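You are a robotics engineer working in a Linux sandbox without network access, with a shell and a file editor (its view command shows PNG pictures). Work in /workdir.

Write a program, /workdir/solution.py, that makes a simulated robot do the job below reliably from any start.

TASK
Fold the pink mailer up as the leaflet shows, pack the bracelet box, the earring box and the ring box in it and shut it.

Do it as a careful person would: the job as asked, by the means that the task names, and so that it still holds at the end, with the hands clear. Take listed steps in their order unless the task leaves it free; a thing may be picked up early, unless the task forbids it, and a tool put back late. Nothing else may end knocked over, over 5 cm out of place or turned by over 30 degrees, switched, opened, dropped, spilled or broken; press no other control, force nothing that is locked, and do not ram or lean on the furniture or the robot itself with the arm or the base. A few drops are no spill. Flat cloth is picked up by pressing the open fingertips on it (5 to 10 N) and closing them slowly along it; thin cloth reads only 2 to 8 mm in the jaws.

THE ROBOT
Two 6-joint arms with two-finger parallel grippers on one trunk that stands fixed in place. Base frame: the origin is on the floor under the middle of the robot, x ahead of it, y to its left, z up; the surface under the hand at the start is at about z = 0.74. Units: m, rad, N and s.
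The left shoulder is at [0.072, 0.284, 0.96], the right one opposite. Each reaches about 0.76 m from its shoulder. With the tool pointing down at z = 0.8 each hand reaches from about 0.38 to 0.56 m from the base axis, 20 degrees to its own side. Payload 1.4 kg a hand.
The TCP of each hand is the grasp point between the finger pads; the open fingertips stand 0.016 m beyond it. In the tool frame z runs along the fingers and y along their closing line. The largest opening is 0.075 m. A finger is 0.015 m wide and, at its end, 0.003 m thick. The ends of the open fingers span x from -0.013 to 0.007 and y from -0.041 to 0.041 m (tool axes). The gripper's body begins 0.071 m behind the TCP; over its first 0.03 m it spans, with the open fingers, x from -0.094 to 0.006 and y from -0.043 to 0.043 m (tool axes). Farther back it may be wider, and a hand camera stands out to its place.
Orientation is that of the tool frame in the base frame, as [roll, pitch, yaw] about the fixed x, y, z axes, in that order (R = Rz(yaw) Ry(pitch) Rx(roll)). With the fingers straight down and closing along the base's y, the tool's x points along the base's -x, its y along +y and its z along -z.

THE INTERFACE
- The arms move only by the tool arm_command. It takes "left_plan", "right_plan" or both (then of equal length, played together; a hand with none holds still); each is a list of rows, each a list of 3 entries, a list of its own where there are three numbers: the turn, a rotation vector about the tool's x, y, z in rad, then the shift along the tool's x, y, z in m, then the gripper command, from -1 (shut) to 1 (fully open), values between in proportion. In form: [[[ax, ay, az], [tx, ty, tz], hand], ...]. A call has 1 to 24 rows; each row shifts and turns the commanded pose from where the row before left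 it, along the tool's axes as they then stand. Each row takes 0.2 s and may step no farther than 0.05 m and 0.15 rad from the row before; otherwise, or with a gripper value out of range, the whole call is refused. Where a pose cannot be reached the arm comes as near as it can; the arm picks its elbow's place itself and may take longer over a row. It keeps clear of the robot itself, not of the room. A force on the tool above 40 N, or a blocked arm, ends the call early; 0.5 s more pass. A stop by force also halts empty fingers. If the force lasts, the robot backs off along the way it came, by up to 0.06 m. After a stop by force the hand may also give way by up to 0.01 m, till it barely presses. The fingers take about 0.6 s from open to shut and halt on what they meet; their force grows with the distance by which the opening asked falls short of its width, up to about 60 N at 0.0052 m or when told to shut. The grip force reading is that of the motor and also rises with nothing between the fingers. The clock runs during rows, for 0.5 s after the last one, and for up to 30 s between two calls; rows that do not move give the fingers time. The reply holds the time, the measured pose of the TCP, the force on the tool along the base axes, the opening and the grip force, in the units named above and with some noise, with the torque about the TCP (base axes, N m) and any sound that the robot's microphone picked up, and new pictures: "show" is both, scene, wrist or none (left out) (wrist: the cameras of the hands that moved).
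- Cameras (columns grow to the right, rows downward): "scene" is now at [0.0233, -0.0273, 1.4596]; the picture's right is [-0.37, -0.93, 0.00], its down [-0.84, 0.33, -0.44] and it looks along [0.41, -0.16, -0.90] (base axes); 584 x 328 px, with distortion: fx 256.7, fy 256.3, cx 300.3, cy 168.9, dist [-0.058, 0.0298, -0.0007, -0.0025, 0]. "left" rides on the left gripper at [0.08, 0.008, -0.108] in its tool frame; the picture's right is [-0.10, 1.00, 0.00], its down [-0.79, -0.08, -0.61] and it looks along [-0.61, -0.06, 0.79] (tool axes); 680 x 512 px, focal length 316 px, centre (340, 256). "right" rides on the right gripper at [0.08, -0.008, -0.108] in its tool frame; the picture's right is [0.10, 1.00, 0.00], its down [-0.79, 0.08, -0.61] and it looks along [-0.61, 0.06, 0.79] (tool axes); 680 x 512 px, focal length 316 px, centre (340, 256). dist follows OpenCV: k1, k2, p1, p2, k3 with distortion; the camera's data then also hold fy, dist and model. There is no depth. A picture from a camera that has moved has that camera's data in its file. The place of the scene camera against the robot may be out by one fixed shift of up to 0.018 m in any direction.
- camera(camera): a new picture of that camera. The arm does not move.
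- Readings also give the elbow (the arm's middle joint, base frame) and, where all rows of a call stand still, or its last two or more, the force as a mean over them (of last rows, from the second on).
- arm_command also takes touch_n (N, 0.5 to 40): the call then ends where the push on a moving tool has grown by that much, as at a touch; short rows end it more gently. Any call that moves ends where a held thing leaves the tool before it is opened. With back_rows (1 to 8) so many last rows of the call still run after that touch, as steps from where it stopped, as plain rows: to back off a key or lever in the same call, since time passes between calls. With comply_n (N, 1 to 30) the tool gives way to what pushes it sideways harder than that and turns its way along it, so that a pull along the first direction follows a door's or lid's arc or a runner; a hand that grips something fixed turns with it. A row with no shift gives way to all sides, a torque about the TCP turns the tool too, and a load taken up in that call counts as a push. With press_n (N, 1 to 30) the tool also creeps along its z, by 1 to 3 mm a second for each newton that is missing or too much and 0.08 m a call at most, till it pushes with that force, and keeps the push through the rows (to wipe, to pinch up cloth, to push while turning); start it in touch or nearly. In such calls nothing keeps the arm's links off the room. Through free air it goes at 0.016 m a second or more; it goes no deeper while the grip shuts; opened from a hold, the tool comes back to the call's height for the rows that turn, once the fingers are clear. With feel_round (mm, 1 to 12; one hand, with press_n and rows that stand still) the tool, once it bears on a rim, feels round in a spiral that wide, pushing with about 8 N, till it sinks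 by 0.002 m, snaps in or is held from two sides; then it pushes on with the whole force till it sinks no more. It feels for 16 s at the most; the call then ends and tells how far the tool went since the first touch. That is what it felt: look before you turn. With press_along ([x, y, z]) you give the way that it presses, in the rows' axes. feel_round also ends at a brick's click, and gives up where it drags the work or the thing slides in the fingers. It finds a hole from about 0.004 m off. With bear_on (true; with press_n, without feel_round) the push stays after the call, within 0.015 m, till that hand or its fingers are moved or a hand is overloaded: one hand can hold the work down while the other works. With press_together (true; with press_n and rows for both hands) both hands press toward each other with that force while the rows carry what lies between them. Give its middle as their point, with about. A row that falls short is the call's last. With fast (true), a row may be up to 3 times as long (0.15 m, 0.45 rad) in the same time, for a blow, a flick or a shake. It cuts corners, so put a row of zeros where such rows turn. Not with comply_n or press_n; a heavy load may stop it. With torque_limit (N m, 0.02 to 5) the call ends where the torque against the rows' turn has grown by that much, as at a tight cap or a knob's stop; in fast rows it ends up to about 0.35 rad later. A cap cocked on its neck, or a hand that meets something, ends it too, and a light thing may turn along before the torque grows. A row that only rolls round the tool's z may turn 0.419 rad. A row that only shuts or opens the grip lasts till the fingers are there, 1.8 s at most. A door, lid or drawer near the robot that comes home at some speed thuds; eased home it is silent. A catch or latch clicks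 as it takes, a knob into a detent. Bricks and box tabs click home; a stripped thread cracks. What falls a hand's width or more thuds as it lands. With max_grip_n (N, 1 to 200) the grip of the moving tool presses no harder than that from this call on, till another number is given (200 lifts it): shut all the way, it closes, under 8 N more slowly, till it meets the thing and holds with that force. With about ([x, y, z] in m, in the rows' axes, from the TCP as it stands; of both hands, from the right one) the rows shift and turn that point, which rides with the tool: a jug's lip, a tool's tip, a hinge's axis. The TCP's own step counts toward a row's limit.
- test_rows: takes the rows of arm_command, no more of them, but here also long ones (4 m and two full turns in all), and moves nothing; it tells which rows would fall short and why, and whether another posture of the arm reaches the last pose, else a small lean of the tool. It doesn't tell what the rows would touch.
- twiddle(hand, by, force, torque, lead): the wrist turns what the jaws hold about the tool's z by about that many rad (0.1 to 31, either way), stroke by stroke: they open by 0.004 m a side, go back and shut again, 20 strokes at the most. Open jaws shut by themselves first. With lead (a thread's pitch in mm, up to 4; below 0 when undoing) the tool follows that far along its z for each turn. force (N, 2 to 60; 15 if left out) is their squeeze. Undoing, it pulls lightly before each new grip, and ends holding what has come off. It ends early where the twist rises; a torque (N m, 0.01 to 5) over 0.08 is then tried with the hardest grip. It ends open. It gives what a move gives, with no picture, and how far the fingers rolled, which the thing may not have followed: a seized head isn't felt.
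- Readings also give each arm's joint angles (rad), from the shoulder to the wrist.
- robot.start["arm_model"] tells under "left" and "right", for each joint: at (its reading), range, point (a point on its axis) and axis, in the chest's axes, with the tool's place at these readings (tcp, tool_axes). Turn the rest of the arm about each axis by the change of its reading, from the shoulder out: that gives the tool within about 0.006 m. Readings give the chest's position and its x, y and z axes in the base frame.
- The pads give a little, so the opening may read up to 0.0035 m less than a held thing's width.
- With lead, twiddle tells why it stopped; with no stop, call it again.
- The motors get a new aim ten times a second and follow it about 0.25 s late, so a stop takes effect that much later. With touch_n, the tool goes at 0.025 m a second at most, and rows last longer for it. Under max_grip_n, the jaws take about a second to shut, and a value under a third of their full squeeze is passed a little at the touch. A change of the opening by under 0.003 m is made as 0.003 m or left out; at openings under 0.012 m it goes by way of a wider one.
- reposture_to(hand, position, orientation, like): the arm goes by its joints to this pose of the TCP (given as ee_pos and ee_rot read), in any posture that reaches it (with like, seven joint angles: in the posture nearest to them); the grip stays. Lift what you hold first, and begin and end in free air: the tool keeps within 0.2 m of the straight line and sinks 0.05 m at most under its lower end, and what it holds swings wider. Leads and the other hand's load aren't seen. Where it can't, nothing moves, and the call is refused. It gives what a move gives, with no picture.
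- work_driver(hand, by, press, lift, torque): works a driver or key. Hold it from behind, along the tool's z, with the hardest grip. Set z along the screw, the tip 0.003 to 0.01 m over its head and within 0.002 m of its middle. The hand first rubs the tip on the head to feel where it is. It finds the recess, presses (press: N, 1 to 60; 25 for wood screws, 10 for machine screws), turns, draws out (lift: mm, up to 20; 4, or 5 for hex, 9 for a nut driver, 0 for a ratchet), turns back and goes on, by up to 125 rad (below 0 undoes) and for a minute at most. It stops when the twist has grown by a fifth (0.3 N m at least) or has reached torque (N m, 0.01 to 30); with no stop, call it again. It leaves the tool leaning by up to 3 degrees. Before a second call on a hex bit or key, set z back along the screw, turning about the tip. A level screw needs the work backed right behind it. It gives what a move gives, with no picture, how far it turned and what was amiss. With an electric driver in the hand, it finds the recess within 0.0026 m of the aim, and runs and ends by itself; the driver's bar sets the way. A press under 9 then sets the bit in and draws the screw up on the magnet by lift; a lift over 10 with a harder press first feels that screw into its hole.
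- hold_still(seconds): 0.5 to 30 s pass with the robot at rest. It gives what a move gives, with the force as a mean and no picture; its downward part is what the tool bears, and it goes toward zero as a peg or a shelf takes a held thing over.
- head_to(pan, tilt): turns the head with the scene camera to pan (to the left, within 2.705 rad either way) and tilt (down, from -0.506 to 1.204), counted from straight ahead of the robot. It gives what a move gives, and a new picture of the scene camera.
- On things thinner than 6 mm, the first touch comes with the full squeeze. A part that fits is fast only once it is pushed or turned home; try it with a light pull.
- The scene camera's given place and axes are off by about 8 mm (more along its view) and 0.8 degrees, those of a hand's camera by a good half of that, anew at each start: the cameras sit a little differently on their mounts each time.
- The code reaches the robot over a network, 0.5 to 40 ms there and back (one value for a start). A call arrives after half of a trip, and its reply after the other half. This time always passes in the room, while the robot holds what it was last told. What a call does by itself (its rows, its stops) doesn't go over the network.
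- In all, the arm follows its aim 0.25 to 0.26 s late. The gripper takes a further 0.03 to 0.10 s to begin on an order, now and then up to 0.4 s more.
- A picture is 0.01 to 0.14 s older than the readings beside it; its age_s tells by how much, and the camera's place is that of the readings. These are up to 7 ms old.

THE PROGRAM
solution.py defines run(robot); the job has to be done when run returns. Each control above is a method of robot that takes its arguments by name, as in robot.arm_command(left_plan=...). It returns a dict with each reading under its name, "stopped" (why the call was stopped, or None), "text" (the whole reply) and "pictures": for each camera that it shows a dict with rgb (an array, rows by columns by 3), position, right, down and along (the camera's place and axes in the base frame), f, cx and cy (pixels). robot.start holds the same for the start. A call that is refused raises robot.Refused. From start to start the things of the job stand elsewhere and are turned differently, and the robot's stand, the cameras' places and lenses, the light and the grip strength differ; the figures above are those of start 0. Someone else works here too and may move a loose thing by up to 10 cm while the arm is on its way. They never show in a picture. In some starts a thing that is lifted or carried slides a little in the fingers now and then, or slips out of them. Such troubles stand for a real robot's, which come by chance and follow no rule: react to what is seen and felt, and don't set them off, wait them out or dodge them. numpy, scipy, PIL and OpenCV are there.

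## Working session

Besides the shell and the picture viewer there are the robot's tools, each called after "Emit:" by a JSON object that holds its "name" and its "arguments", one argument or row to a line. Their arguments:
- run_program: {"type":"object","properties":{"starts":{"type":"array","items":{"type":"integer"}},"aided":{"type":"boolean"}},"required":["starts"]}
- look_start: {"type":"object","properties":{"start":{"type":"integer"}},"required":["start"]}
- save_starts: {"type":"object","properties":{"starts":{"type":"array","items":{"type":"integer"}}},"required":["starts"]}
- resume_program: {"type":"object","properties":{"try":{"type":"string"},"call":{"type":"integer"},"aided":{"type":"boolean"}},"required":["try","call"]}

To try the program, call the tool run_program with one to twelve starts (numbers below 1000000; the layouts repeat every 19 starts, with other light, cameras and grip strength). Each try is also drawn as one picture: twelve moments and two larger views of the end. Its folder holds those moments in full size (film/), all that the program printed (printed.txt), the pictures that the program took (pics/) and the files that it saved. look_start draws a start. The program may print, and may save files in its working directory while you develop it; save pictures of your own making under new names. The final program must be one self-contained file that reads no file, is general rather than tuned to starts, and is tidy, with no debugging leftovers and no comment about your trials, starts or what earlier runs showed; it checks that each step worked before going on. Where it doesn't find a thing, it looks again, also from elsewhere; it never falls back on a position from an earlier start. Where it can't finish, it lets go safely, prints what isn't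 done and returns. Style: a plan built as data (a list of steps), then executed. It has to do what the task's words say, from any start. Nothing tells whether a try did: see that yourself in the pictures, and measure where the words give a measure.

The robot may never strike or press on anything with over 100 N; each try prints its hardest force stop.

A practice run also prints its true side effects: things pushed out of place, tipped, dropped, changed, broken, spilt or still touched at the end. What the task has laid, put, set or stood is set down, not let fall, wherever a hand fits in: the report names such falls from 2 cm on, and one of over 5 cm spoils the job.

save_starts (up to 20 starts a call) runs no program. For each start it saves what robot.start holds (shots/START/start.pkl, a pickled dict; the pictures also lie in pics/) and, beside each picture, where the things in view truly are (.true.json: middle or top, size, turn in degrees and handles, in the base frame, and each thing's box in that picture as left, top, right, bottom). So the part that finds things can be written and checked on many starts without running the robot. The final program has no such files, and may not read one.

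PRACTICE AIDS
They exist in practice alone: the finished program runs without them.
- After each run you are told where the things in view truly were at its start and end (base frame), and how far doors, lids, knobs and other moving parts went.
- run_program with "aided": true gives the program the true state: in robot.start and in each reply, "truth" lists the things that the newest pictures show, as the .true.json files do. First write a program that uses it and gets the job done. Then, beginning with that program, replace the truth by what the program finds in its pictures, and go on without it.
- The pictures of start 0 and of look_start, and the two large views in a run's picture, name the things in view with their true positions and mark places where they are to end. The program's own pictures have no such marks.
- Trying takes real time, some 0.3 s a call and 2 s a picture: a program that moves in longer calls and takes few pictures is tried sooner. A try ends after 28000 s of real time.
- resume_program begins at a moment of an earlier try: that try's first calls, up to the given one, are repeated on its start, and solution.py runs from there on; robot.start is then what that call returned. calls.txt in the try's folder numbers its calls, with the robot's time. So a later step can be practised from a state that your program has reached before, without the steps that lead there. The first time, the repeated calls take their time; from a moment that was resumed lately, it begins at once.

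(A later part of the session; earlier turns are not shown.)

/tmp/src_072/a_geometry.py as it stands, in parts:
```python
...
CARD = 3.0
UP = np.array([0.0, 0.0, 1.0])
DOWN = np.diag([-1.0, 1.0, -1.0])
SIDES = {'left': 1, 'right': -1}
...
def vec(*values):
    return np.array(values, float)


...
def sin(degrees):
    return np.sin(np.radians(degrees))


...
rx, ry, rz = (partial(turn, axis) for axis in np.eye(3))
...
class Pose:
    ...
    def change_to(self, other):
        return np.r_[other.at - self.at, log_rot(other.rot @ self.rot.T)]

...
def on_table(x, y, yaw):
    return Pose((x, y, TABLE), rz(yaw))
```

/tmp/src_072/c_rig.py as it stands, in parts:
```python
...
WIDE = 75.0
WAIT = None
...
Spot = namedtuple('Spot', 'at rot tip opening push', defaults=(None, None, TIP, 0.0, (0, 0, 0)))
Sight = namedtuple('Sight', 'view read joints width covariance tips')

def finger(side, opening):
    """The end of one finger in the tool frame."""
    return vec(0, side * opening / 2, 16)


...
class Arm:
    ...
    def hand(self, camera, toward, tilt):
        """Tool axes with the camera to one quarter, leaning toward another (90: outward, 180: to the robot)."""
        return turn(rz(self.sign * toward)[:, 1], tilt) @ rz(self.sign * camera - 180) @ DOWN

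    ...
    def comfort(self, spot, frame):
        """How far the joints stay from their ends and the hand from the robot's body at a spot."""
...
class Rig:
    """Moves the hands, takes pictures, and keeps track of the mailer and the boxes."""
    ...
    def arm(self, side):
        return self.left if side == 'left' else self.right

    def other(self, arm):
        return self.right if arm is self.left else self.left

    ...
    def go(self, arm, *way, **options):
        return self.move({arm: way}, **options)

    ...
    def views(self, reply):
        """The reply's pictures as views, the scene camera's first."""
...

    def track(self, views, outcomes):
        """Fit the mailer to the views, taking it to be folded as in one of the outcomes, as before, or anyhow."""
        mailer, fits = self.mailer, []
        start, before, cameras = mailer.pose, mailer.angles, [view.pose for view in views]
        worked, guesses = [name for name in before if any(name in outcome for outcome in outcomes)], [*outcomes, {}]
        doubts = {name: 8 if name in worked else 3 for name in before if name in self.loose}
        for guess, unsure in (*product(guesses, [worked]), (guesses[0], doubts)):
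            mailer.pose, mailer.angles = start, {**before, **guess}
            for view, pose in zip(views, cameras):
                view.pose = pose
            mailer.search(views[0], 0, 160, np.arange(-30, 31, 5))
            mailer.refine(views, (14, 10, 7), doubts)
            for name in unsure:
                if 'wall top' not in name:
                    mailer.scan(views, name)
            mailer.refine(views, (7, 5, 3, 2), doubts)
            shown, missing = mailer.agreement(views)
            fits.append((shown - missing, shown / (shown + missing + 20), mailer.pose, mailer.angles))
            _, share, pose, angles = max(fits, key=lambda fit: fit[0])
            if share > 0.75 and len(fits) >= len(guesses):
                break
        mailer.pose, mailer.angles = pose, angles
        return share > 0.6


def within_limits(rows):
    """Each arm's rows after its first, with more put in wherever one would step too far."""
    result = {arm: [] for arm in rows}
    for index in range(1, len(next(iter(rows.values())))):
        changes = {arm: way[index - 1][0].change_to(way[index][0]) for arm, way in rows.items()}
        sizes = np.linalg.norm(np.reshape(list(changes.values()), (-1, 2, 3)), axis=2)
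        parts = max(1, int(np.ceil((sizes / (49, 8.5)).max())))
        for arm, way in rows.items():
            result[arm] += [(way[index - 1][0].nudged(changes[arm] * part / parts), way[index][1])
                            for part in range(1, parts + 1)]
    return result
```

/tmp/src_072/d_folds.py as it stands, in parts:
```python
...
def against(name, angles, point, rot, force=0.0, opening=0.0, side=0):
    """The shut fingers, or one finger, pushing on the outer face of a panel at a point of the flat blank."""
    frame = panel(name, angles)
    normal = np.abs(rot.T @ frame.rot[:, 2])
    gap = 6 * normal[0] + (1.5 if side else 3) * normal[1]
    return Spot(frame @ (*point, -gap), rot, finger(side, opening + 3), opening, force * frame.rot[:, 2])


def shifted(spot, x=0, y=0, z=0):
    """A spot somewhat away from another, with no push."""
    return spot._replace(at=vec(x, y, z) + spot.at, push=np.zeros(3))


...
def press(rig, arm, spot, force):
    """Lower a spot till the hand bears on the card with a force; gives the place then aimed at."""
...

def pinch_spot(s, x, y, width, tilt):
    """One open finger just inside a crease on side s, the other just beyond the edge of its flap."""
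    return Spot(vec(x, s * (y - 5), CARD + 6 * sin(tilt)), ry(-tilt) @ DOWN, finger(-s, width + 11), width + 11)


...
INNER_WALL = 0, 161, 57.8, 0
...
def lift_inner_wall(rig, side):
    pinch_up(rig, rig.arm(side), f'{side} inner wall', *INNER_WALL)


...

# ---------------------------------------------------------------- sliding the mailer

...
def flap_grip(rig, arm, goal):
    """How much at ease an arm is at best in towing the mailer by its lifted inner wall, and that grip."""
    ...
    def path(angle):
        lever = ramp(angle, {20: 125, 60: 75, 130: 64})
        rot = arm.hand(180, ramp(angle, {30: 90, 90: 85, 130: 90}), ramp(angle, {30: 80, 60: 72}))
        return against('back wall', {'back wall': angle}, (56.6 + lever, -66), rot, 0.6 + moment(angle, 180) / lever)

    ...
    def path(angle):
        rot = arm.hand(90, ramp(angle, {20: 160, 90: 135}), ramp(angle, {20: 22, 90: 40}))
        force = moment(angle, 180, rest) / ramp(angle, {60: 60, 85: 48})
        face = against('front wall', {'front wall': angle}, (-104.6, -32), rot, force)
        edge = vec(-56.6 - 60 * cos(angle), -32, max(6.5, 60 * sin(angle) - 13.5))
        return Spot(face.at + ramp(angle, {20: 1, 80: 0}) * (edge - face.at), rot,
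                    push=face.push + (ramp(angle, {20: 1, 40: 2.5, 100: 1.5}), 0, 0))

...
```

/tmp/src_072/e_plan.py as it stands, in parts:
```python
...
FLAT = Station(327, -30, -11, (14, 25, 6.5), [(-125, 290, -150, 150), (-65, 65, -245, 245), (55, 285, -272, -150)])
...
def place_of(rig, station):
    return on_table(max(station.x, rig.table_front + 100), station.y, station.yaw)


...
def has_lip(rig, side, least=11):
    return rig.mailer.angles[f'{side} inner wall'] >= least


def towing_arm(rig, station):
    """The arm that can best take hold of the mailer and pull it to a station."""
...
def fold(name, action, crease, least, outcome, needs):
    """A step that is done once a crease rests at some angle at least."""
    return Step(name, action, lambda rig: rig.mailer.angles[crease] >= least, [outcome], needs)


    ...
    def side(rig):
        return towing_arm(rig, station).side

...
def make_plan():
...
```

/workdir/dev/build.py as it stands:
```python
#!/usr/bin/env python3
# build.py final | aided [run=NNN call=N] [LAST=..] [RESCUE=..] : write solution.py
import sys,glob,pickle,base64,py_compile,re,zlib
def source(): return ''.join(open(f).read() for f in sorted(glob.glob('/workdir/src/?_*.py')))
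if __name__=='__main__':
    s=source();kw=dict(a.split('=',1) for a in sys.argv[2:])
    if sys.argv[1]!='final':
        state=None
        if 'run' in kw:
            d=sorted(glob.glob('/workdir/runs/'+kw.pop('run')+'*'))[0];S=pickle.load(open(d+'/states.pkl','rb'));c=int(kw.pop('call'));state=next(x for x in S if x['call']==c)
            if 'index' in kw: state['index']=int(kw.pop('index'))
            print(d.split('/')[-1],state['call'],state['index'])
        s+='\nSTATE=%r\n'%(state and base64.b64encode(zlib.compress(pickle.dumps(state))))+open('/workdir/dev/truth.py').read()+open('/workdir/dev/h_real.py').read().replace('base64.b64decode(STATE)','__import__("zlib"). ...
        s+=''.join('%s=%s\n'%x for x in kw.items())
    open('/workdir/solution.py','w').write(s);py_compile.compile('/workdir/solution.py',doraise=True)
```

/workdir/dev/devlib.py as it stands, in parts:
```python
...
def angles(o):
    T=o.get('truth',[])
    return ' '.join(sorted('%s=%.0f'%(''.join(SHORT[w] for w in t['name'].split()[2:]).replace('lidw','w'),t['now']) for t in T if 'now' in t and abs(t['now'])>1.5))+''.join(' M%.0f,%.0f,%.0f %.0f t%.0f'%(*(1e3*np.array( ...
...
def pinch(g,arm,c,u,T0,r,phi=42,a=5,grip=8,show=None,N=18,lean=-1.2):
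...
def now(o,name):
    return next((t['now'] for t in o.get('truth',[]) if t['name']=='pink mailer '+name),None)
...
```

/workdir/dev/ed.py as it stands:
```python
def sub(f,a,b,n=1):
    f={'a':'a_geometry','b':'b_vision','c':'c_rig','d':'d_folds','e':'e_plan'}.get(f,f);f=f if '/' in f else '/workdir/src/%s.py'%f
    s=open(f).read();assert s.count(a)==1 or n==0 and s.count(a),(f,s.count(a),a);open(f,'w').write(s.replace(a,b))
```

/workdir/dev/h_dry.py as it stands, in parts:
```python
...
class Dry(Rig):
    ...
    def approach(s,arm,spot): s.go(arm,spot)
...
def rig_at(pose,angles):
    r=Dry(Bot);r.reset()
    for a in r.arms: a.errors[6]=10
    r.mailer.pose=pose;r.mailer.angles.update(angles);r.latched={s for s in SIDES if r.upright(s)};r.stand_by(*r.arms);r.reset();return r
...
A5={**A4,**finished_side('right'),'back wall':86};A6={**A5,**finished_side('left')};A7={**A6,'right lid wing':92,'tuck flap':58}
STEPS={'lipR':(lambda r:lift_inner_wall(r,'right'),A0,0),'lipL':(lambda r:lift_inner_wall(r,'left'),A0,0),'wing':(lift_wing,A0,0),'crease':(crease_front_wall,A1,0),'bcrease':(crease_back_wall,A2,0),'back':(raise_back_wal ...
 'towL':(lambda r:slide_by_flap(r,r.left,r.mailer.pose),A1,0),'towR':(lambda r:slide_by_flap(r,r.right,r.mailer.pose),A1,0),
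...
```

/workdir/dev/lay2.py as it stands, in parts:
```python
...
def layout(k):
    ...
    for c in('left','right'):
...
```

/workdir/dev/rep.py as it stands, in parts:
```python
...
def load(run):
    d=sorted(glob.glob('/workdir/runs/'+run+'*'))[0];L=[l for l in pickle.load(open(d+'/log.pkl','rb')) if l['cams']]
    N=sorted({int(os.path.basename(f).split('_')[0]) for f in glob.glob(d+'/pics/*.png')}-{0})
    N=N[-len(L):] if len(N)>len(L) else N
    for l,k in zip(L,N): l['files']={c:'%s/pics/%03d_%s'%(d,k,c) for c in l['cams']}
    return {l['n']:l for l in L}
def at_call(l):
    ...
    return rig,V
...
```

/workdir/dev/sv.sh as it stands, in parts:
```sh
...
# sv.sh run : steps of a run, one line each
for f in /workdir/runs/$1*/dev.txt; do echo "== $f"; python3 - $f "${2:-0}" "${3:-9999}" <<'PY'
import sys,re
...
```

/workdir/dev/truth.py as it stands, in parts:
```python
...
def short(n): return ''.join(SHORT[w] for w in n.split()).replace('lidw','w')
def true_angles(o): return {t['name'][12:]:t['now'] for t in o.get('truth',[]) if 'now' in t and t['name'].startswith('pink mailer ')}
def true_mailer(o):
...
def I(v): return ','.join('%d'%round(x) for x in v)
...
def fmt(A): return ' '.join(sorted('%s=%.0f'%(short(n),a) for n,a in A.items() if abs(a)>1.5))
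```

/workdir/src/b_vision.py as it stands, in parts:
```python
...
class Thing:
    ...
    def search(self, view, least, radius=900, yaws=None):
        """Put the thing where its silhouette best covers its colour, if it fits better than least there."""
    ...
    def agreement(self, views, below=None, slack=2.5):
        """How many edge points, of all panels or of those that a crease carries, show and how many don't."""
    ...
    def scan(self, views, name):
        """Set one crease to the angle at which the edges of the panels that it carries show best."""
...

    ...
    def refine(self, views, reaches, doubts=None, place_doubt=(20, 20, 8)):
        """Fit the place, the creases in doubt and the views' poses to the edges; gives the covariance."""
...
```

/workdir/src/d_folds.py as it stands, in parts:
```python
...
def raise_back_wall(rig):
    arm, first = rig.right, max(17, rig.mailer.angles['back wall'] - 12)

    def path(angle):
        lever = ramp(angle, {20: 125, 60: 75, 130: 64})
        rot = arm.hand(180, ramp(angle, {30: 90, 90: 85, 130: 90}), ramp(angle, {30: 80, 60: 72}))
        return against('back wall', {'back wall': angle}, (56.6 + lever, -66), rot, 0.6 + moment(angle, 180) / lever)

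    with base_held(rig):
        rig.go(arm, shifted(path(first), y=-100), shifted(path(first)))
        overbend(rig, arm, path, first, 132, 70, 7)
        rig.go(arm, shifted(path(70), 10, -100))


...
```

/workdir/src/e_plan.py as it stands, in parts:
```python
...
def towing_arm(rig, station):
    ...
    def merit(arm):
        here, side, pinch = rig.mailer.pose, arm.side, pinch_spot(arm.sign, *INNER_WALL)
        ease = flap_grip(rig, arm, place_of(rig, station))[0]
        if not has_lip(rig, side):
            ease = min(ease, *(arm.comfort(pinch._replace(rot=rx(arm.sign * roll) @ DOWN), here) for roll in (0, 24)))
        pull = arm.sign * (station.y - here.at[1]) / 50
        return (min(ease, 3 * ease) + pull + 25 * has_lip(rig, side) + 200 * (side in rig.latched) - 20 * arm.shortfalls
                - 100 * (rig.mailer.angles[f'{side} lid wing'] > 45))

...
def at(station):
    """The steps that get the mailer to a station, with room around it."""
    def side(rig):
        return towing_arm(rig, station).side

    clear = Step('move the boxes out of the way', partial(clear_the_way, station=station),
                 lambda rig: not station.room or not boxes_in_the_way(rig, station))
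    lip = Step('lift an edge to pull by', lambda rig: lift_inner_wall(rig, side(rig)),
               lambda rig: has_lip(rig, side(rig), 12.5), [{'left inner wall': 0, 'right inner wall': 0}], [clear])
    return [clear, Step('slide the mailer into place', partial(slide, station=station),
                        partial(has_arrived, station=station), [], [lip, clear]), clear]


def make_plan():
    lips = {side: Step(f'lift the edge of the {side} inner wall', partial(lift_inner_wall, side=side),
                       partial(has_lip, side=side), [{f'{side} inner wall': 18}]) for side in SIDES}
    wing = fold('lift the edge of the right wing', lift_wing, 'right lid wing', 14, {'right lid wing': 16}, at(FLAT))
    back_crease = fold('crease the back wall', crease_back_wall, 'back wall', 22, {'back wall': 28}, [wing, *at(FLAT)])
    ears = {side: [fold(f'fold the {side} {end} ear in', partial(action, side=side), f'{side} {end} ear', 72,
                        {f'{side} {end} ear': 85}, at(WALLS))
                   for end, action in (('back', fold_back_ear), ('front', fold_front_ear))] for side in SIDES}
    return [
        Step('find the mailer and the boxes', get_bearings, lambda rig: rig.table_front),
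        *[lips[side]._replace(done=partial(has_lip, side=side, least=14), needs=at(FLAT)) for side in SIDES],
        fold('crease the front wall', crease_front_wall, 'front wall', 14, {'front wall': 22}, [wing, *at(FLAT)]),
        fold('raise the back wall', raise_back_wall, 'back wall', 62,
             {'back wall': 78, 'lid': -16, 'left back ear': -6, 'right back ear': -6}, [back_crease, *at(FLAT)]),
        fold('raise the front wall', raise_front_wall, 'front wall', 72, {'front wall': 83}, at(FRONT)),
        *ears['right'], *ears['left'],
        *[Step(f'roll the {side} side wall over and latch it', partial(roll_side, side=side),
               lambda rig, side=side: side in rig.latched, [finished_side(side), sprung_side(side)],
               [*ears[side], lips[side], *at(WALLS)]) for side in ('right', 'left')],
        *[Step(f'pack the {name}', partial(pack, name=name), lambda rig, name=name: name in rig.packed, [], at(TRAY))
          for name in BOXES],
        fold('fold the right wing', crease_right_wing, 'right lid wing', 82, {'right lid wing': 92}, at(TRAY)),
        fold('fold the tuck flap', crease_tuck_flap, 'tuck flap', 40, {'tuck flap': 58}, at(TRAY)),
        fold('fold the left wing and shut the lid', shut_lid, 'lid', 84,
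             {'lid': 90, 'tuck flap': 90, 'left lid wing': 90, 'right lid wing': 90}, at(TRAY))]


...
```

```bash
cd /workdir/dev; cat > /tmp/bk.py <<'E'
import sys;sys.path.insert(0,'/workdir/dev')
from h_dry import *
P=[(327,-30,-11),(313,-55,-17),(313,-55,-5),(341,-55,-5),(341,-5,-5),(364,-55,-5),(364,-5,-17),(364,-75,-5)]
for cam,tow,t0,t1 in[(180,90,65,80),(180,90,55,80),(180,80,60,80),(180,75,60,78),(170,80,60,80),(180,70,60,80)]:
    out=[]
    for p in P:
        r=rig_at(on_table(*p),{**A2,'back wall':27});a=r.right
        s=against('back wall',{'back wall':17},(181.6,-66),a.hand(cam,tow,t1),2)
        r.go(a,shifted(s,y=-100)._replace(rot=a.hand(cam,tow,t0)),shifted(s))
        out.append('%3s%3.0f%s w%-3d'%('g%d'%r.gap if r.gap>1 else '',r.margin,r.which,r.low))
    print(cam,tow,t0,t1,*out)
E
python3 /tmp/bk.py
```

```text
180 90 65 80     11r4 w95      11r4 w94       8r4 w78       8r4 w80      11r4 w96       8r4 w81      17r4 w102      8r3 w72 
180 90 55 80     11r4 w95      11r4 w94       8r4 w78       8r4 w80      11r4 w96       8r4 w81      17r4 w102      8r4 w72 
180 80 60 80      8r4 w60       8r4 w57       3r3 w40   g5  0r3 w48       8r4 w59  g12  0r3 w57      10r4 w82  g16  0r3 w56 
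180 75 60 78     11r4 w49      11r4 w47   g8  0r3 w46  g15  0r3 w55   g6  0r3 w57  g24  0r3 w63      10r4 w69  g27  0r3 w63 
170 80 60 80      8r4 w69       8r4 w66       4r3 w48   g4  0r3 w56       8r4 w68  g11  0r3 w65      10r4 w91  g15  0r3 w64 
180 70 60 80  g7  0r3 w37       0r3 w26  g23  0r3 w44  g30  0r3 w51  g21  0r3 w51  g38  0r3 w57       8r4 w43  g42  0r3 w58 
```

```bash
cd /workdir/dev; python3 - <<'E'
from ed import *
sub('d',"""        rig.go(arm, shifted(path(first), y=-100), shifted(path(first)))
""","""        rig.go(arm, shifted(path(first), y=-100)._replace(rot=arm.hand(180, 90, 64)), shifted(path(first)))
""")
s=open('/workdir/src/c_rig.py').read()
a=s.index("    def track(self");b=s.index("def within_limits")
s=s[:a]+'''    def track(self, views, outcomes):
        """Fit the mailer to the views as folded in one of the outcomes or as before; mend what then fits badly."""
        mailer, cameras = self.mailer, [view.pose for view in views]
        start, before = mailer.pose, mailer.angles
        worked = [name for name in before if any(name in outcome for outcome in outcomes)]
        doubts = {name: 8 if name in worked else 3 for name in before if name in self.loose}

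        def fit(angles, unsure):
            mailer.pose, mailer.angles = start, dict(angles)
            for view, pose in zip(views, cameras):
                view.pose = pose
            mailer.search(views[0], 0, 160, np.arange(-30, 31, 5))
            mailer.refine(views, (14, 10, 7), doubts)
            for name in unsure:
                if 'wall top' not in name:
                    mailer.scan(views, name)
            mailer.refine(views, (7, 5, 3, 2), doubts)
            return Fit(*mailer.agreement(views), mailer.pose, mailer.angles,
                       [name for name in doubts if np.subtract(*mailer.agreement(views, name)) < -8])

        best = max((fit({**before, **guess}, worked) for guess in (*outcomes, {})), key=lambda f: f.shown - f.missing)
        if best.misfits:
            mended = fit(best.angles, best.misfits)
            if mended.shown > best.shown + 12 and mended.missing < best.missing:
                best = mended
        mailer.pose, mailer.angles = best.pose, best.angles
        return best.shown > 1.5 * best.missing + 30


'''+s[b:]
s=s.replace("""Sight = namedtuple(""","""Fit = namedtuple('Fit', 'shown missing pose angles misfits')
Sight = namedtuple(""")
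open('/workdir/src/c_rig.py','w').write(s)
E
cat > /workdir/dev/rt.py <<'E'
# rt.py run [corrupt] : replay all surveys of a run with the present tracker
import sys;sys.path.insert(0,'/workdir/dev')
from rep import *
import random
OUTC={}
def walk(s):
    OUTC[s.name]=s.outcomes
    for x in s.needs: walk(x)
for s in make_plan(): walk(s)
corrupt=len(sys.argv)>2 and sys.argv[2]=='c';only=[int(x) for x in sys.argv[2:] if x.isdigit()];random.seed(1)
for d in sorted(glob.glob('/workdir/runs/'+sys.argv[1]+'*')):
    run=os.path.basename(d);L=load(run);name=None;steps={};last=None
    for line in open(d+'/dev.txt'):
        m=re.match(r' *\d+s #\d+ \[\d+\] (.*) \(try',line)
        if m: name=m[1]
        m=re.match(r' +(\d+) \d+s survey .*s\+r\+l',line)
        if m: steps[int(m[1])]=name
    bad=0;N=0;T0=time.process_time();shares=[]
    for n,name in steps.items():
        if only and n not in only: continue
        if corrupt and n%3: continue
        l=L[n];rig,V=at_call(l);now=true_angles(l);T=true_mailer(l);out=OUTC.get(name,());tag=''
        if corrupt:
            c=[k for k in rig.loose if k in now and 'top' not in k]
            if not c: continue
            k=random.choice(sorted(c));v=rig.mailer.angles[k];rig.mailer.angles[k]=v+45 if v<50 else v-45;tag=short(k)
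        ok=Rig.track(rig,V,out);N+=1;s,m=rig.mailer.agreement(V);shares.append(s/(s+m+20))
        off={k:a for k,a in now.items() if abs(a-rig.mailer.angles[k])>10 and k in rig.loose and 'top' not in k}
        e=(rig.frame@T).change_to(rig.mailer.pose)[[0,1,5]] if T else np.zeros(3)
        if off or not ok or np.abs(e).max()>4 or only: bad+=1;print(' ',run,n,name[:22],tag,ok,'%.2f'%shares[-1],e,' '.join('%s=%.0f>%.0f'%(short(k),a,rig.mailer.angles[k]) for k,a in off.items()),fmt(rig.mailer.angles) if only else '')
    print(run,bad,'of',N,'%.1fs each'%((time.process_time()-T0)/max(N,1)),'least share %.2f'%min(shares),flush=True)
E
(python3 rt.py 072_start2 > /tmp/o1 2>&1 & (python3 rt.py 072_start1; python3 rt.py 072_start3; python3 rt.py 072_start29 221 243) >/tmp/o2 2>&1; wait); cat /tmp/o1 /tmp/o2
```

```text
  072_start21 269 roll the right side wa  True 0.92 [ 0.5 -0.4 -0.2] Rfe=90>78 
  072_start21 286 roll the left side wal  True 0.89 [ 1.4  0.1 -0.1] Li=91>114 
  072_start21 368 fold the left wing and  True 0.50 [0. 0. 0.] Rw=92>68 Lw=89>68 
072_start21 3 of 28 1.8s each least share 0.50
  072_start22 296 roll the right side wa  True 0.91 [-0.3 -1.  -0.5] Rfe=90>78 Ri=90>78 
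  072_start22 329 roll the left side wal  True 0.92 [ 0.8 -0.6  0. ] Li=91>105 
  072_start22 420 fold the left wing and  True 0.71 [0. 0. 0.] Rw=91>68 Lw=89>68 
072_start22 3 of 34 1.6s each least share 0.71
072_start24 0 of 10 1.6s each least share 0.93
  072_start26 243 roll the right side wa  True 0.90 [0.3 0.7 0.1] Rfe=90>107 Ri=98>88 
  072_start26 270 roll the left side wal  True 0.89 [1.9 0.6 0.1] Li=91>113 
  072_start26 352 fold the left wing and  True 0.77 [0. 0. 0.] Rw=89>67 Lw=89>68 
072_start26 3 of 27 1.7s each least share 0.77
  072_start27 245 roll the right side wa  True 0.91 [ 0.2 -0.2 -0.2] Ri=87>106 
  072_start27 347 fold the left wing and  True 0.89 [0. 0. 0.] Lw=89>63 Rw=90>65 
072_start27 2 of 28 1.7s each least share 0.86
  072_start29 211 slide the mailer into   True 0.62 [-4.2 -1.1  0.2]  
072_start29 1 of 28 2.3s each least share 0.62
  072_start19 326 roll the right side wa  True 0.91 [-0.2 -0.6 -0.3] Rfe=90>79 Ri=96>73 
  072_start19 426 fold the left wing and  True 0.82 [0. 0. 0.] Rw=91>68 Lw=89>67 
072_start19 2 of 35 2.1s each least share 0.82
  072_start30 234 roll the right side wa  True 0.91 [ 0.2  0.2 -0.1] Ri=90>108 
  072_start30 254 roll the left side wal  True 0.90 [ 1.3  0.5 -0.1] Li=91>114 
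  072_start30 337 fold the left wing and  True 0.83 [0. 0. 0.] Rw=90>68 Lw=89>68 
072_start30 3 of 25 1.8s each least share 0.83
072_start31 0 of 9 0.5s each least share 0.92
072_start33 0 of 9 0.5s each least share 0.88
  072_start36 271 roll the right side wa  True 0.90 [-0.6  0.3 -0.2] Ri=89>66 
  072_start36 300 roll the left side wal  True 0.91 [0.5 0.3 0.2] Li=92>118 
  072_start36 383 fold the left wing and  True 0.90 [0. 0. 0.] Rw=93>69 Lw=89>68 
072_start36 3 of 29 1.5s each least share 0.89
  072_start37 226 roll the right side wa  True 0.93 [ 1.8 -0.5 -0.4] Ri=96>113 
  072_start37 251 roll the left side wal  True 0.92 [ 1.9 -0.6 -0.7] Li=104>71 
  072_start37 258 roll the left side wal  True 0.93 [ 2.5 -1.  -0.7] Li=89>67 
  072_start37 347 fold the left wing and  True 0.82 [0. 0. 0.] Rw=91>66 Lw=89>65 
072_start37 4 of 29 2.1s each least share 0.82
  072_start29 221 raise the back wall  True 0.94 [-1.3 -1.   0. ]  Li=14 Ri=15 Rw=23 b=74 f=18 lid=-16
  072_start29 243 fold the right back ea  True 0.91 [-1.2 -0.9  0.1]  Li=18 Rbe=83 Ri=17 Rw=22 b=68 f=18 lid=-17
072_start29 2 of 2 3.7s each least share 0.91
```

```bash
cd /workdir/runs; sed -n '/lift an edge/,$p' 072_start24/dev.txt | grep -v -e "press" -e "survey  " -e "approach" | head -64 | cut -c1-170; cat /tmp/pin.py
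```

```text
  88s #34 [1] lift an edge to pull by (try 0)
    41 106s pinch_up  l(-2,187,2) F(3,2,18) w59.9 g7   :: 308,-196,16 
    42 107s pinch_up  l(-2,187,2) F(2,2,17) w59.9 g7   :: 308,-196,16 
    43 110s pinch_up  l(-2,187,4) F(2,6,18) w59.9 g6   :: 308,-196,16 Li=5
    44 112s pinch_up  l(-2,186,10) F(1,4,16) w59.6 g5   :: 308,-196,16 Li=12
    45 112s pinch_up  l(-2,188,12) F(1,4,16) w54.8 g8   :: 308,-196,16 Li=17
    46 114s pinch_up  l(-1,190,52) F(4,-6,-1) w74.7 g0   :: 309,-197,16 
   survey 3s #47 M 309,-197,16 err [-0.5  0.  -0. ]  |  
 117s #47 [1] lift an edge to pull by (try 1)
    55 133s pinch_up  l(-2,189,2) F(5,0,16) w61.1 g5   :: 308,-195,16 
    56 134s pinch_up  l(-2,189,2) F(3,0,16) w61.1 g6   :: 308,-195,16 
    57 137s pinch_up  l(-2,189,5) F(0,5,15) w58.8 g10   :: 308,-195,16 Li=7
    58 138s pinch_up  l(-2,189,10) F(1,5,13) w58.5 g9   :: 308,-195,16 Li=14
    59 140s pinch_up  l(-3,189,13) F(2,3,12) w54.8 g10   :: 308,-196,16 Li=17
    60 142s pinch_up  l(-1,191,55) F(3,-6,-1) w74.7 g0   :: 308,-197,16 
   survey 3s #61 M 308,-197,16 err [-0.2 -0.3  0.2]  |  
 144s #61 [1] lift an edge to pull by (try 2)
    69 161s pinch_up  l(-3,187,2) F(-1,4,15) w59.6 g10   :: 308,-197,16 
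    70 162s pinch_up  l(-3,187,2) F(0,4,16) w59.6 g10   :: 308,-197,16 
    71 165s pinch_up  l(-3,187,5) F(0,5,15) w59.2 g10   :: 308,-197,16 Li=6
    72 166s pinch_up  l(-3,187,10) F(0,2,15) w59.2 g8   :: 308,-197,16 Li=15
    73 167s pinch_up  l(-4,189,12) F(1,2,14) w54.0 g11   :: 309,-197,16 Li=18
    74 169s pinch_up  l(-1,190,53) F(3,-5,-1) w74.7 g0   :: 309,-198,16 
   survey 3s #75 M 309,-198,16 err [-0.6 -0.1  0.1]  |  
 172s #75 [1] lift an edge to pull by (try 3)
   TROUBLE a hand fell short of its way
    82 187s let_go  l(-2,193,74) F(0,0,-2) w75.1 g0   :: 309,-198,16 
    83 188s let_go repo l(-3,193,74) F(0,0,0) w75.1 g0   :: 309,-198,16 
    84 190s let_go  l(-3,196,150) F(0,-1,-2) w75.1 g0   :: 309,-198,16 
    85 191s let_go repo l(-3,196,150) F(2,-1,0) w75.1 g0   :: 309,-198,16 
   survey 3s #86 M 309,-198,16 err [-0.7 -0.1  0.1]  |  
 193s #86 [1] lift an edge to pull by (try 0)
    94 210s pinch_up  l(-3,187,2) F(2,0,15) w60.7 g12   :: 309,-198,16 
    95 211s pinch_up  l(-3,187,2) F(2,0,15) w60.7 g12   :: 309,-198,16 
    96 214s pinch_up  l(-3,187,5) F(-1,5,15) w60.3 g10   :: 309,-198,16 Li=6
    97 215s pinch_up  l(-3,187,10) F(0,3,14) w60.3 g9   :: 309,-198,16 Li=14
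    98 216s pinch_up  l(-3,186,12) F(0,4,15) w59.9 g9   :: 309,-198,16 Li=16 Lt=4
    99 218s pinch_up  l(0,191,54) F(3,-5,-1) w75.1 g0   :: 309,-198,16 
   survey 3s #100 M 309,-198,16 err [-0.7 -0.1  0.2] Li=3 |  
 221s #100 [1] lift an edge to pull by (try 1)
   TROUBLE a hand fell short of its way
    107 237s let_go  l(-2,193,74) F(3,-3,-1) w75.1 g0   :: 310,-200,16 
    108 238s let_go repo l(-2,193,74) F(-1,0,0) w75.1 g0   :: 310,-200,16 
    109 240s let_go  l(-2,197,151) F(0,-1,-3) w75.1 g0   :: 310,-200,16 
    110 240s let_go repo l(-2,197,151) F(3,-2,0) w75.1 g0   :: 310,-200,16 
   survey 4s #111 M 310,-200,16 err [-0.6 -0.1  0.2] Li=3 |  
 243s #111 [1] lift an edge to pull by (try 2)
    116 261s pinch_up  l(-2,187,2) F(2,4,16) w60.7 g8   :: 310,-200,16 
    117 262s pinch_up  l(-2,187,2) F(2,4,16) w60.7 g8   :: 310,-200,16 
    118 265s pinch_up  l(-2,187,5) F(-1,6,12) w60.7 g7   :: 310,-200,16 
    119 266s pinch_up  l(-2,186,11) F(-1,4,12) w60.3 g6   :: 310,-200,16 Li=13
    120 267s pinch_up  l(-2,188,12) F(1,2,14) w54.8 g12   :: 310,-201,17 Li=18
    121 269s pinch_up  l(0,191,56) F(4,-6,-2) w74.7 g0   :: 310,-202,17 
   survey 4s #122 M 310,-202,17 err [-0.3  0.1 -0. ] Li=3 |  
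 272s #122 [1] lift an edge to pull by (try 3)
    130 289s pinch_up  l(-2,192,2) F(0,5,14) w57.3 g11   :: 309,-198,17 
    131 290s pinch_up  l(-2,192,2) F(-1,4,14) w57.3 g11   :: 309,-198,17 
    132 294s pinch_up  l(-2,192,6) F(-1,6,11) w57.0 g8   :: 309,-198,17 Li=8
    133 295s pinch_up  l(-2,191,11) F(-1,6,11) w56.6 g7   :: 309,-198,17 Li=16
    134 296s pinch_up  l(-2,191,13) F(-2,5,10) w55.1 g9   :: 309,-199,17 Li=18
    135 299s pinch_up  l(0,191,56) F(2,-4,-2) w75.1 g0   :: 310,-201,17 
   survey 3s #136 M 310,-201,17 err [-0.7  0.3  0. ] Li=4 |  
STOPPED could not lift an edge to pull by
end 301s
import re,glob,sys
for f in sorted(glob.glob('/workdir/runs/07[%s]*/dev.txt'%sys.argv[1])):
    T=open(f).read()
    for m in re.finditer(r'\d+s #(\d+) \[\d+\] lift (.*?)\(try (\d)\)\n(.*?)   survey \d+s (.*?)\n',T,re.S):
        body=m[4];P=re.findall(r'press  (.)\((.*?)\) F\((.*?)\) w(\S+)',body);Q=re.findall(r'pinch_up  (.)\((.*?)\) F\((.*?)\) w(\S+) g(\d+).*?:: (\S+)(.*)',body)
        if not P: continue
        k={'l':'Li','r':'Rw' if 'wing' in m[2] else 'Ri'}[P[0][0]]
        res=re.search(k+r'=(\d+)',m[5])
        print(f[14:25],m[1],k,'F0',P[0][2].split(',')[2],'F',P[-1][2].split(',')[2],'at',P[-1][1],'|',' '.join('%s/%s/%s:%s'%(q[3],q[4],q[2].split(',')[2],(re.search(k+r'=(-?\d+)',q[6]) or [0,''])[1]) for q in Q[1:-1]),'->',res[1] if res else 0)
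```

```bash
cd /workdir/dev; python3 /tmp/pin.py 2 | grep -v start24 | cut -c10-150; cat > /tmp/w2.py <<'E'
import sys;sys.path.insert(0,'/workdir/dev')
from h_dry import *
for k in list(range(19))+[-1]:
    m=lay2.layout(k)[0] if k>=0 else (319,-30,-11);r=rig_at(on_table(m[0]+8,m[1],m[2]),{});out=[]
    for s in(1,-1):
        sp=pinch_spot(s,*INNER_WALL);here=r.mailer.pose
        out.append(' '.join(a.side[0]+'%4.0f%4.0f%4.0f'%tuple(a.comfort(sp._replace(rot=rx(s*t)@sp.rot),here) for t in(0,24,40)) for a in r.arms))
    print('%2d %14s'%(k,I(m)),' | '.join(out))
E
python3 /tmp/w2.py
```

```text
19 34 Li F0 3 F 19 at -1,191,-2 | 59.5/5/19: 57.0/9/17:6 57.0/8/19:15 55.6/10/17:30 -> 9
19 48 Li F0 2 F 19 at -1,191,-2 | 56.3/10/18: -> 11
19 59 Li F0 2 F 20 at -1,191,-1 | 58.4/9/18: 58.4/8/17:15 58.1/6/18:25 54.9/11/19:40 -> 14
19 84 Ri F0 2 F 18 at -1,-189,-1 | 63.0/10/21: 62.3/6/17: 61.9/5/20:11 49.7/9/8:45 -> 15
19 95 Rw F0 2 F 21 at 182,-108,1 | 55.3/9/19: 54.9/8/18:6 54.6/6/17:17 25.5/0/2:4 -> 4
19 108 Rw F0 2 F 23 at 183,-110,0 | 53.2/6/19: 53.2/6/17:10 47.6/6/15:20 41.3/10/8:53 -> 19
21 47 Li F0 3 F 20 at -2,189,-2 | 63.1/10/19: 62.9/9/19: 61.9/7/16:12 60.9/11/15:30 -> 8
21 60 Li F0 2 F 20 at -1,190,-2 | 56.6/6/20: -> 8
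21 69 Li F0 2 F 19 at 0,190,-2 | 62.9/6/19: 60.9/12/19:13 60.4/9/18:23 54.9/13/14:38 -> 14
21 93 Ri F0 2 F 19 at -1,-189,-1 | 67.0/5/20: 64.3/8/17: 63.9/6/20:8 53.6/7/7:43 -> 16
21 105 Rw F0 1 F 17 at 182,-107,0 | 58.5/5/17: 58.5/5/16:5 55.8/8/16:18 0.0/13/-2:4 -> 3
21 118 Rw F0 1 F 17 at 182,-109,0 | 56.4/7/18: 56.3/6/16:10 53.2/7/15:21 46.2/11/9:51 -> 20
22 54 Li F0 2 F 18 at -1,190,0 | 57.9/12/18: 57.8/11/13:6 57.4/9/13:15 54.2/12/13:27 -> 6
22 65 Li F0 3 F 21 at -2,189,0 | 61.4/8/21: 61.3/6/16:12 58.4/8/14:21 55.4/10/10:34 -> 11
22 76 Li F0 2 F 20 at -2,188,0 | 60.8/7/20: 60.6/6/16:16 60.2/4/17:25 59.0/10/16:40 -> 14
22 99 Ri F0 2 F 21 at -2,-189,0 | 67.0/6/22: 63.7/5/18: 61.0/9/20:11 39.4/0/4:12 -> 10
22 111 Ri F0 2 F 18 at -1,-190,0 | 62.2/5/19: 59.5/7/16:17 59.0/6/17:27 53.9/10/10:53 -> 22
22 122 Rw F0 1 F 17 at 182,-105,2 | 57.3/12/16: 57.1/11/18:6 56.6/8/17:18 0.0/9/-3:5 -> 5
22 135 Rw F0 2 F 18 at 182,-106,1 | 58.6/7/18: 58.4/6/14:12 55.0/5/13:24 46.7/9/11:49 -> 18
26 47 Ri F0 2 F 20 at -6,-190,0 | 63.6/6/20: 61.9/6/17: 61.9/5/18:10 54.7/9/11:34 -> 11
26 60 Ri F0 2 F 20 at -2,-191,0 | 59.5/9/19: 59.2/7/18:16 58.8/5/15:26 54.1/10/10:44 -> 17
26 83 Li F0 2 F 21 at -2,189,-2 | 67.0/5/21: 63.2/6/19: 61.2/11/23:11 53.7/12/12:46 -> 19
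26 96 Rw F0 2 F 20 at 183,-109,2 | 50.0/6/18: -> 0
26 106 Rw F0 1 F 20 at 183,-110,1 | 57.5/5/19: 54.7/9/15:6 54.4/7/14:18 47.3/9/8:46 -> 18
27 34 Li F0 2 F 20 at -2,189,0 | 63.8/6/19: 58.1/12/20:6 57.8/10/21:15 54.7/13/13:46 -> 17
27 57 Ri F0 2 F 22 at -1,-189,0 | 63.8/6/21: 61.6/6/22:5 61.6/5/19:11 49.8/10/8:45 -> 16
27 82 Rw F0 1 F 18 at 182,-108,1 | 58.1/10/16: 57.8/9/16:5 57.4/7/16:18 28.1/0/3:6 -> 4
27 94 Rw F0 2 F 18 at 182,-109,2 | 57.0/6/18: 56.6/5/15:11 49.0/9/13:21 44.5/9/8:52 -> 22
29 34 Li F0 3 F 19 at -3,190,-1 | 59.7/11/20: 59.7/9/19:5 59.4/8/17:13 54.3/15/14:22 -> 4
29 47 Li F0 2 F 18 at -1,191,-1 | 59.7/10/17: 59.4/9/15:10 59.1/7/14:18 43.8/0/9: -> 4
29 59 Li F0 2 F 20 at -2,191,-1 | 59.4/11/18: 59.4/10/17:10 59.1/8/16:19 54.9/11/16:31 -> 8
29 72 Li F0 1 F 17 at -1,192,0 | 53.4/8/17: -> 8
29 80 Li F0 2 F 19 at -2,193,-1 | 58.5/10/18: 58.5/8/18:13 58.2/7/16:23 55.2/10/14:34 -> 11
29 93 Li F0 2 F 22 at -1,191,-1 | 58.2/9/20: 57.9/8/15:17 57.6/5/16:26 54.6/11/12:37 -> 13
29 106 Li F0 1 F 19 at -2,192,0 | 57.9/9/17: 57.6/7/16:17 57.3/6/12:27 54.6/10/13:38 -> 14
29 129 Ri F0 3 F 23 at -5,-190,-1 | 62.1/11/22: 62.1/10/24: 61.8/8/24:12 51.9/8/11:44 -> 17
29 141 Rw F0 2 F 18 at 183,-106,0 | 57.6/6/19: 55.2/9/18:6 54.6/6/18:18 0.0/0/1: -> 3
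29 154 Rw F0 2 F 20 at 182,-107,0 | 56.1/8/20: 55.8/7/16:10 52.2/5/15:21 46.2/8/9:52 -> 21
30 60 Li F0 3 F 19 at 0,190,-3 | 61.7/10/18: 61.5/8/19:5 61.4/7/18:12 54.7/14/13:47 -> 17
30 85 Ri F0 2 F 20 at -1,-191,0 | 61.1/8/19: 60.8/7/16:5 60.7/6/17:12 53.4/10/10:44 -> 16
30 96 Rw F0 2 F 18 at 183,-108,1 | 56.3/9/16: 56.2/7/18:6 55.6/6/16:18 45.8/10/11:45 -> 15
36 47 Li F0 2 F 18 at 0,189,-2 | 64.6/11/21: 64.4/10/22: 64.1/8/25:9 54.4/14/15:49 -> 20
36 72 Ri F0 2 F 21 at -2,-190,-1 | 66.4/6/22: 61.9/9/19: 61.7/8/20:11 41.2/0/2:14 -> 14
36 86 Ri F0 1 F 22 at -2,-191,0 | 59.8/5/21: 57.1/8/13:20 56.5/6/13:30 53.6/10/10:51 -> 21
36 96 Rw F0 2 F 18 at 183,-109,1 | 56.2/8/19: 56.0/7/16:5 55.6/5/15:17 25.4/0/2: -> 3
36 108 Rw F0 2 F 18 at 183,-111,1 | 54.0/5/18: 51.1/7/13:9 50.9/5/13:20 43.0/12/8:51 -> 22
37 34 Ri F0 2 F 21 at -1,-190,-1 | 64.8/5/19: 64.3/10/24: 63.9/8/25:8 25.6/0/0:15 -> 11
37 45 Ri F0 2 F 19 at 0,-191,0 | 59.0/5/16: 56.5/9/16:18 56.2/7/18:28 54.0/12/13:52 -> 23
37 66 Li F0 3 F 18 at -1,189,-3 | 66.8/5/21: 62.8/11/20: 62.3/6/24:10 31.7/0/2:14 19.1/0/2:12 -> 12
37 83 Li F0 2 F 18 at -1,190,-3 | 56.2/12/18: -> 15
37 93 Rw F0 2 F 18 at 183,-107,1 | 55.8/10/16: 55.1/7/15:5 51.7/6/15:17 46.1/9/9:47 -> 16
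 0   290,-159,-19 l  42  18  -9 r  40  59  49 | l-112 -47 -15 r   0   3  -8
 1    341,-65,-21 l  43  31  17 r  -9  53  52 | l -58   8  39 r   6  26  26
 2      464,28,27 l  55  25   0 r -35  -6   6 | l -81 -25  40 r -11   4   0
 3     363,-55,23 l  23  28   5 r  22  45  51 | l -50   6  43 r  45  47  43
 4    443,-67,-15 l  25   1 -16 r -31  11  55 | l -79 -41 -20 r  53  33  14
 5    308,-196,16 l   3   7 -32 r   2   4  12 | l-128 -69 -28 r  57  51  48
 6      369,-6,17 l  45  34  13 r -21  43  55 | l -32  32  51 r  46  39  28
 7     356,71,-17 l  50  49  43 r -57   2  46 | l  26  48  53 r  31  27   3
 8    277,-49,-10 l  39  28  21 r  21  29  23 | l -36   8  -4 r   0   3  -7
 9      367,22,31 l   9  36  15 r -20  37  51 | l -22  44  43 r  35  36  31
10    395,-130,22 l  52  13 -26 r  36  53  49 | l-118 -64 -24 r  42  52  48
11     450,103,-3 l  42  37  28 r -97 -47 -15 | l -23  40  54 r  36  -1 -32
12     420,-23,15 l  53  25   2 r -11  32  53 | l -76 -25  41 r  38  33  24
13       421,5,-7 l  43  30  15 r -65 -14  48 | l -50   0  49 r  50  28   7
14     262,-155,6 l   2   6 -10 r   3   4  -8 | l-105 -34  -0 r  10   4  -1
15      319,62,16 l   0  12  22 r -54  12  23 | l   6  54  53 r  49  34  18
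16    258,-134,14 l   2   5  -5 r   3   4  -8 | l -87 -19  11 r  34  20  11
17     325,25,-35 l  44  50  48 r -23  35  35 | l  -2   6  13 r  -1   5  12
18   380,-184,-33 l -24 -34 -32 r  20  58  57 | l-132 -66 -28 r  18  49  32
-1    319,-30,-11 l  54  38  22 r -14  56  54 | l -36  22  29 r  12  22  25
```

```bash
cd /workdir/dev; python3 - <<'E'
from ed import *
s=open('/workdir/src/d_folds.py').read()
a=s.index("def pinch_spot(");b=s.index("# ---------------------------------------------------------------- sliding")
s=s[:a]+'''# Where a flap's crease is taken, how wide the flap is there, and the hand's possible tilts toward the robot.
Flap = namedtuple('Flap', 'name side x y width tilts')
LIPS = {side: Flap(f'{side} inner wall', side, 0, 161, 57.8, (0, -14, 15)) for side in SIDES}
WING = Flap('right lid wing', 'right', 183, 81.7, 51.6, (26,))


def best_pinch(rig, flap):
    """How far a hand can roll at best while it pinches a flap, with that arm and the spot to begin at."""
    s, opening, pinches = SIDES[flap.side], flap.width + 11, []
    for arm, tilt in product(rig.arms, flap.tilts):
        spot = Spot(vec(flap.x, s * (flap.y - 5), CARD + 6 * abs(sin(tilt))), ry(-tilt) @ DOWN, finger(-s, opening), opening)
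        roll = next((roll for roll in range(0, 48, 4)
                     if arm.comfort(spot._replace(rot=rx(s * roll) @ spot.rot), rig.mailer.pose) < 9), 48) - 4
        pinches.append((roll - abs(tilt) / 3 - 7 * (arm.side != flap.side) - 8 * arm.shortfalls, roll, arm, spot))
    return max(pinches, key=lambda pinch: pinch[0])[1:]


def pinch_up(rig, flap):
    """Tip a flat flap up, with one finger just inside its crease and one at its edge, so that a finger gets under it."""
    s, width, (top, arm, spot) = SIDES[flap.side], flap.width, best_pinch(rig, flap)
    back, tip, roll = -spot.rot[:, 2], spot.tip, 0
    top = max(20, min(top, 50 - rig.mailer.angles[flap.name]))
    tilted = spot._replace(rot=rx(-s * (1.2, 2.2, 0.7, 3)[rig.attempt]) @ spot.rot)
    rig.approach(arm, shifted(tilted, *40 * back))
    at = press(rig, arm, tilted, 18)
    rig.go(arm, Spot(at, tip=tip), max_grip_n=8)
    rig.go(arm, WAIT, WAIT, WAIT)
    if arm.width > width - 1:
        at, tip = at + (0, 3 * s, 0), finger(-s, width + 5)
        for roll, sink, twist, grip in ((4, 0, 0.45, 8), (14, 0.7, 4, 8), (top, top / 20, 4, 14)):
            rig.go(arm, Spot(at - sink * UP, rx(s * roll) @ spot.rot, tip), twist=twist, max_grip_n=grip)
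            if arm.width < width - 6:
                break
    rig.go(arm, Spot(at, None, tip, WIDE), WAIT, WAIT, Spot(at + 12 * UP, None, tip, WIDE),
           Spot(at + 35 * back, rx(s * roll / 3) @ spot.rot, tip, WIDE), Spot(at + 60 * back, spot.rot, tip, WIDE),
           max_grip_n=200)


'''+s[b:]
open('/workdir/src/d_folds.py','w').write(s)
sub('e',"""        here, side, pinch = rig.mailer.pose, arm.side, pinch_spot(arm.sign, *INNER_WALL)
        ease = flap_grip(rig, arm, place_of(rig, station))[0]
        if not has_lip(rig, side):
            ease = min(ease, *(arm.comfort(pinch._replace(rot=rx(arm.sign * roll) @ DOWN), here) for roll in (0, 24)))
        pull = arm.sign * (station.y - here.at[1]) / 50
""","""        side, ease = arm.side, flap_grip(rig, arm, place_of(rig, station))[0]
        if not has_lip(rig, side):
            ease = min(ease, best_pinch(rig, LIPS[side])[0] - 30)
        pull = arm.sign * (station.y - rig.mailer.pose.at[1]) / 50
""")
sub('e',"lambda rig: lift_inner_wall(rig, side(rig))","lambda rig: pinch_up(rig, LIPS[side(rig)])")
sub('e',"partial(lift_inner_wall, side=side)","partial(pinch_up, flap=LIPS[side])")
sub('e',"""    wing = fold('lift the edge of the right wing', lift_wing, 'right lid wing', 14, {'right lid wing': 16}, at(FLAT))
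""","""    wing = fold('lift the edge of the right wing', partial(pinch_up, flap=WING), WING.name, 14, {WING.name: 16}, at(FLAT))
""")
sub('e',"[back_crease, *at(FLAT)]),","[back_crease, *at(FLAT._replace(leeway=(24, 42, 11)))]),")
f='/workdir/dev/h_dry.py'
sub(f,"lift_inner_wall(r,'right')","pinch_up(r,LIPS['right'])");sub(f,"lift_inner_wall(r,'left')","pinch_up(r,LIPS['left'])");sub(f,"lift_wing","lambda r:pinch_up(r,WING)")
E
cat > /tmp/w.py <<'E'
import sys;sys.path.insert(0,'/workdir/dev')
from h_dry import *
for k in list(range(19))+[(319,-30,-11),(305,-55,-17),(305,-5,-5),(356,-55,-5)]:
    m=lay2.layout(k)[0] if type(k)==int else k;r=rig_at(on_table(m[0]+8,m[1],m[2]),{});r.table_front=250 if k in(2,3,4,6,11,12,13,18) else 185
    out=[]
    for a in r.arms:
        top,b,sp=best_pinch(r,LIPS[a.side]);here=r.mailer.pose
        h=r.other(a);pin=h.comfort(Spot((0,-a.sign*45,5),h.hand(90,95,27)),here)
        out.append('%s: by %s tilt %3.0f roll %2d grip %4.0f pin %3.0f'%(a.side[0],b.side[0],np.degrees(np.arcsin(sp.rot[0,2])),top,flap_grip(r,a,place_of(r,FLAT))[0],pin))
    t=time.process_time();a=towing_arm(r,FLAT).side
    print('%2s %14s'%(k if type(k)==int else '',I(m)),' | '.join(out),a,'%.1f'%(time.process_time()-t),best_pinch(r,WING)[0] if type(k)!=int else '')
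E
python3 /tmp/w.py
```

```text
 0   290,-159,-19 l: by l tilt  15 roll 44 grip   12 pin  18 | r: by r tilt -14 roll 44 grip  -19 pin  56 left 0.5 
 1    341,-65,-21 l: by l tilt   0 roll 44 grip   12 pin  37 | r: by r tilt -14 roll 44 grip    9 pin  52 left 0.6 
 2      464,28,27 l: by l tilt  15 roll 40 grip   12 pin  31 | r: by r tilt  15 roll 44 grip   -3 pin  69 left 0.7 
 3     363,-55,23 l: by r tilt   0 roll 44 grip    6 pin  32 | r: by r tilt   0 roll 44 grip    8 pin  61 right 0.7 
 4    443,-67,-15 l: by l tilt  15 roll 44 grip   11 pin  64 | r: by r tilt   0 roll 40 grip   10 pin  49 left 0.6 
 5    308,-196,16 l: by r tilt -14 roll 44 grip    7 pin  15 | r: by r tilt   0 roll 44 grip    0 pin  52 left 0.6 
 6      369,-6,17 l: by l tilt   0 roll 40 grip   10 pin  46 | r: by r tilt   0 roll 44 grip   10 pin  54 right 0.6 
 7     356,71,-17 l: by l tilt   0 roll 44 grip   11 pin  64 | r: by l tilt   0 roll 44 grip   10 pin  37 right 0.6 
 8    277,-49,-10 l: by l tilt   0 roll 44 grip   12 pin  29 | r: by r tilt -14 roll 44 grip    9 pin  42 left 0.5 
 9      367,22,31 l: by l tilt -14 roll 40 grip   -4 pin  33 | r: by r tilt   0 roll 44 grip  -14 pin  46 left 0.8 
10    395,-130,22 l: by r tilt   0 roll 44 grip   10 pin  19 | r: by r tilt   0 roll 44 grip  -14 pin  70 left 0.7 
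11     450,103,-3 l: by l tilt   0 roll 44 grip   11 pin  59 | r: by l tilt  15 roll 44 grip   10 pin  43 right 0.6 
12     420,-23,15 l: by l tilt  15 roll 44 grip   12 pin  42 | r: by r tilt   0 roll 44 grip    9 pin  70 left 0.6 
13       421,5,-7 l: by l tilt   0 roll 44 grip   12 pin  69 | r: by r tilt  15 roll 44 grip   10 pin  54 left 0.6 
14     262,-155,6 l: by r tilt -14 roll 44 grip    7 pin  23 | r: by r tilt -14 roll 44 grip   10 pin  19 left 0.4 
15      319,62,16 l: by l tilt -14 roll 44 grip    7 pin  60 | r: by r tilt   0 roll 44 grip   10 pin  34 right 0.5 
16    258,-134,14 l: by l tilt -14 roll 32 grip  -21 pin  23 | r: by r tilt   0 roll 40 grip   10 pin   4 right 0.6 
17     325,25,-35 l: by l tilt   0 roll 44 grip   10 pin  32 | r: by r tilt -14 roll 40 grip  -23 pin  26 left 0.9 
18   380,-184,-33 l: by r tilt   0 roll 44 grip   10 pin  33 | r: by r tilt   0 roll 44 grip   -1 pin  26 left 0.8 
      319,-30,-11 l: by l tilt   0 roll 44 grip   12 pin  40 | r: by r tilt   0 roll 44 grip   10 pin  58 left 0.6 44
      305,-55,-17 l: by l tilt   0 roll 44 grip   12 pin  32 | r: by r tilt -14 roll 44 grip    7 pin  60 left 0.5 44
        305,-5,-5 l: by l tilt   0 roll 44 grip   12 pin  43 | r: by r tilt   0 roll 44 grip   10 pin  48 left 0.5 44
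       356,-55,-5 l: by l tilt   0 roll 40 grip   12 pin  47 | r: by r tilt   0 roll 44 grip   10 pin  68 left 0.5 44
```

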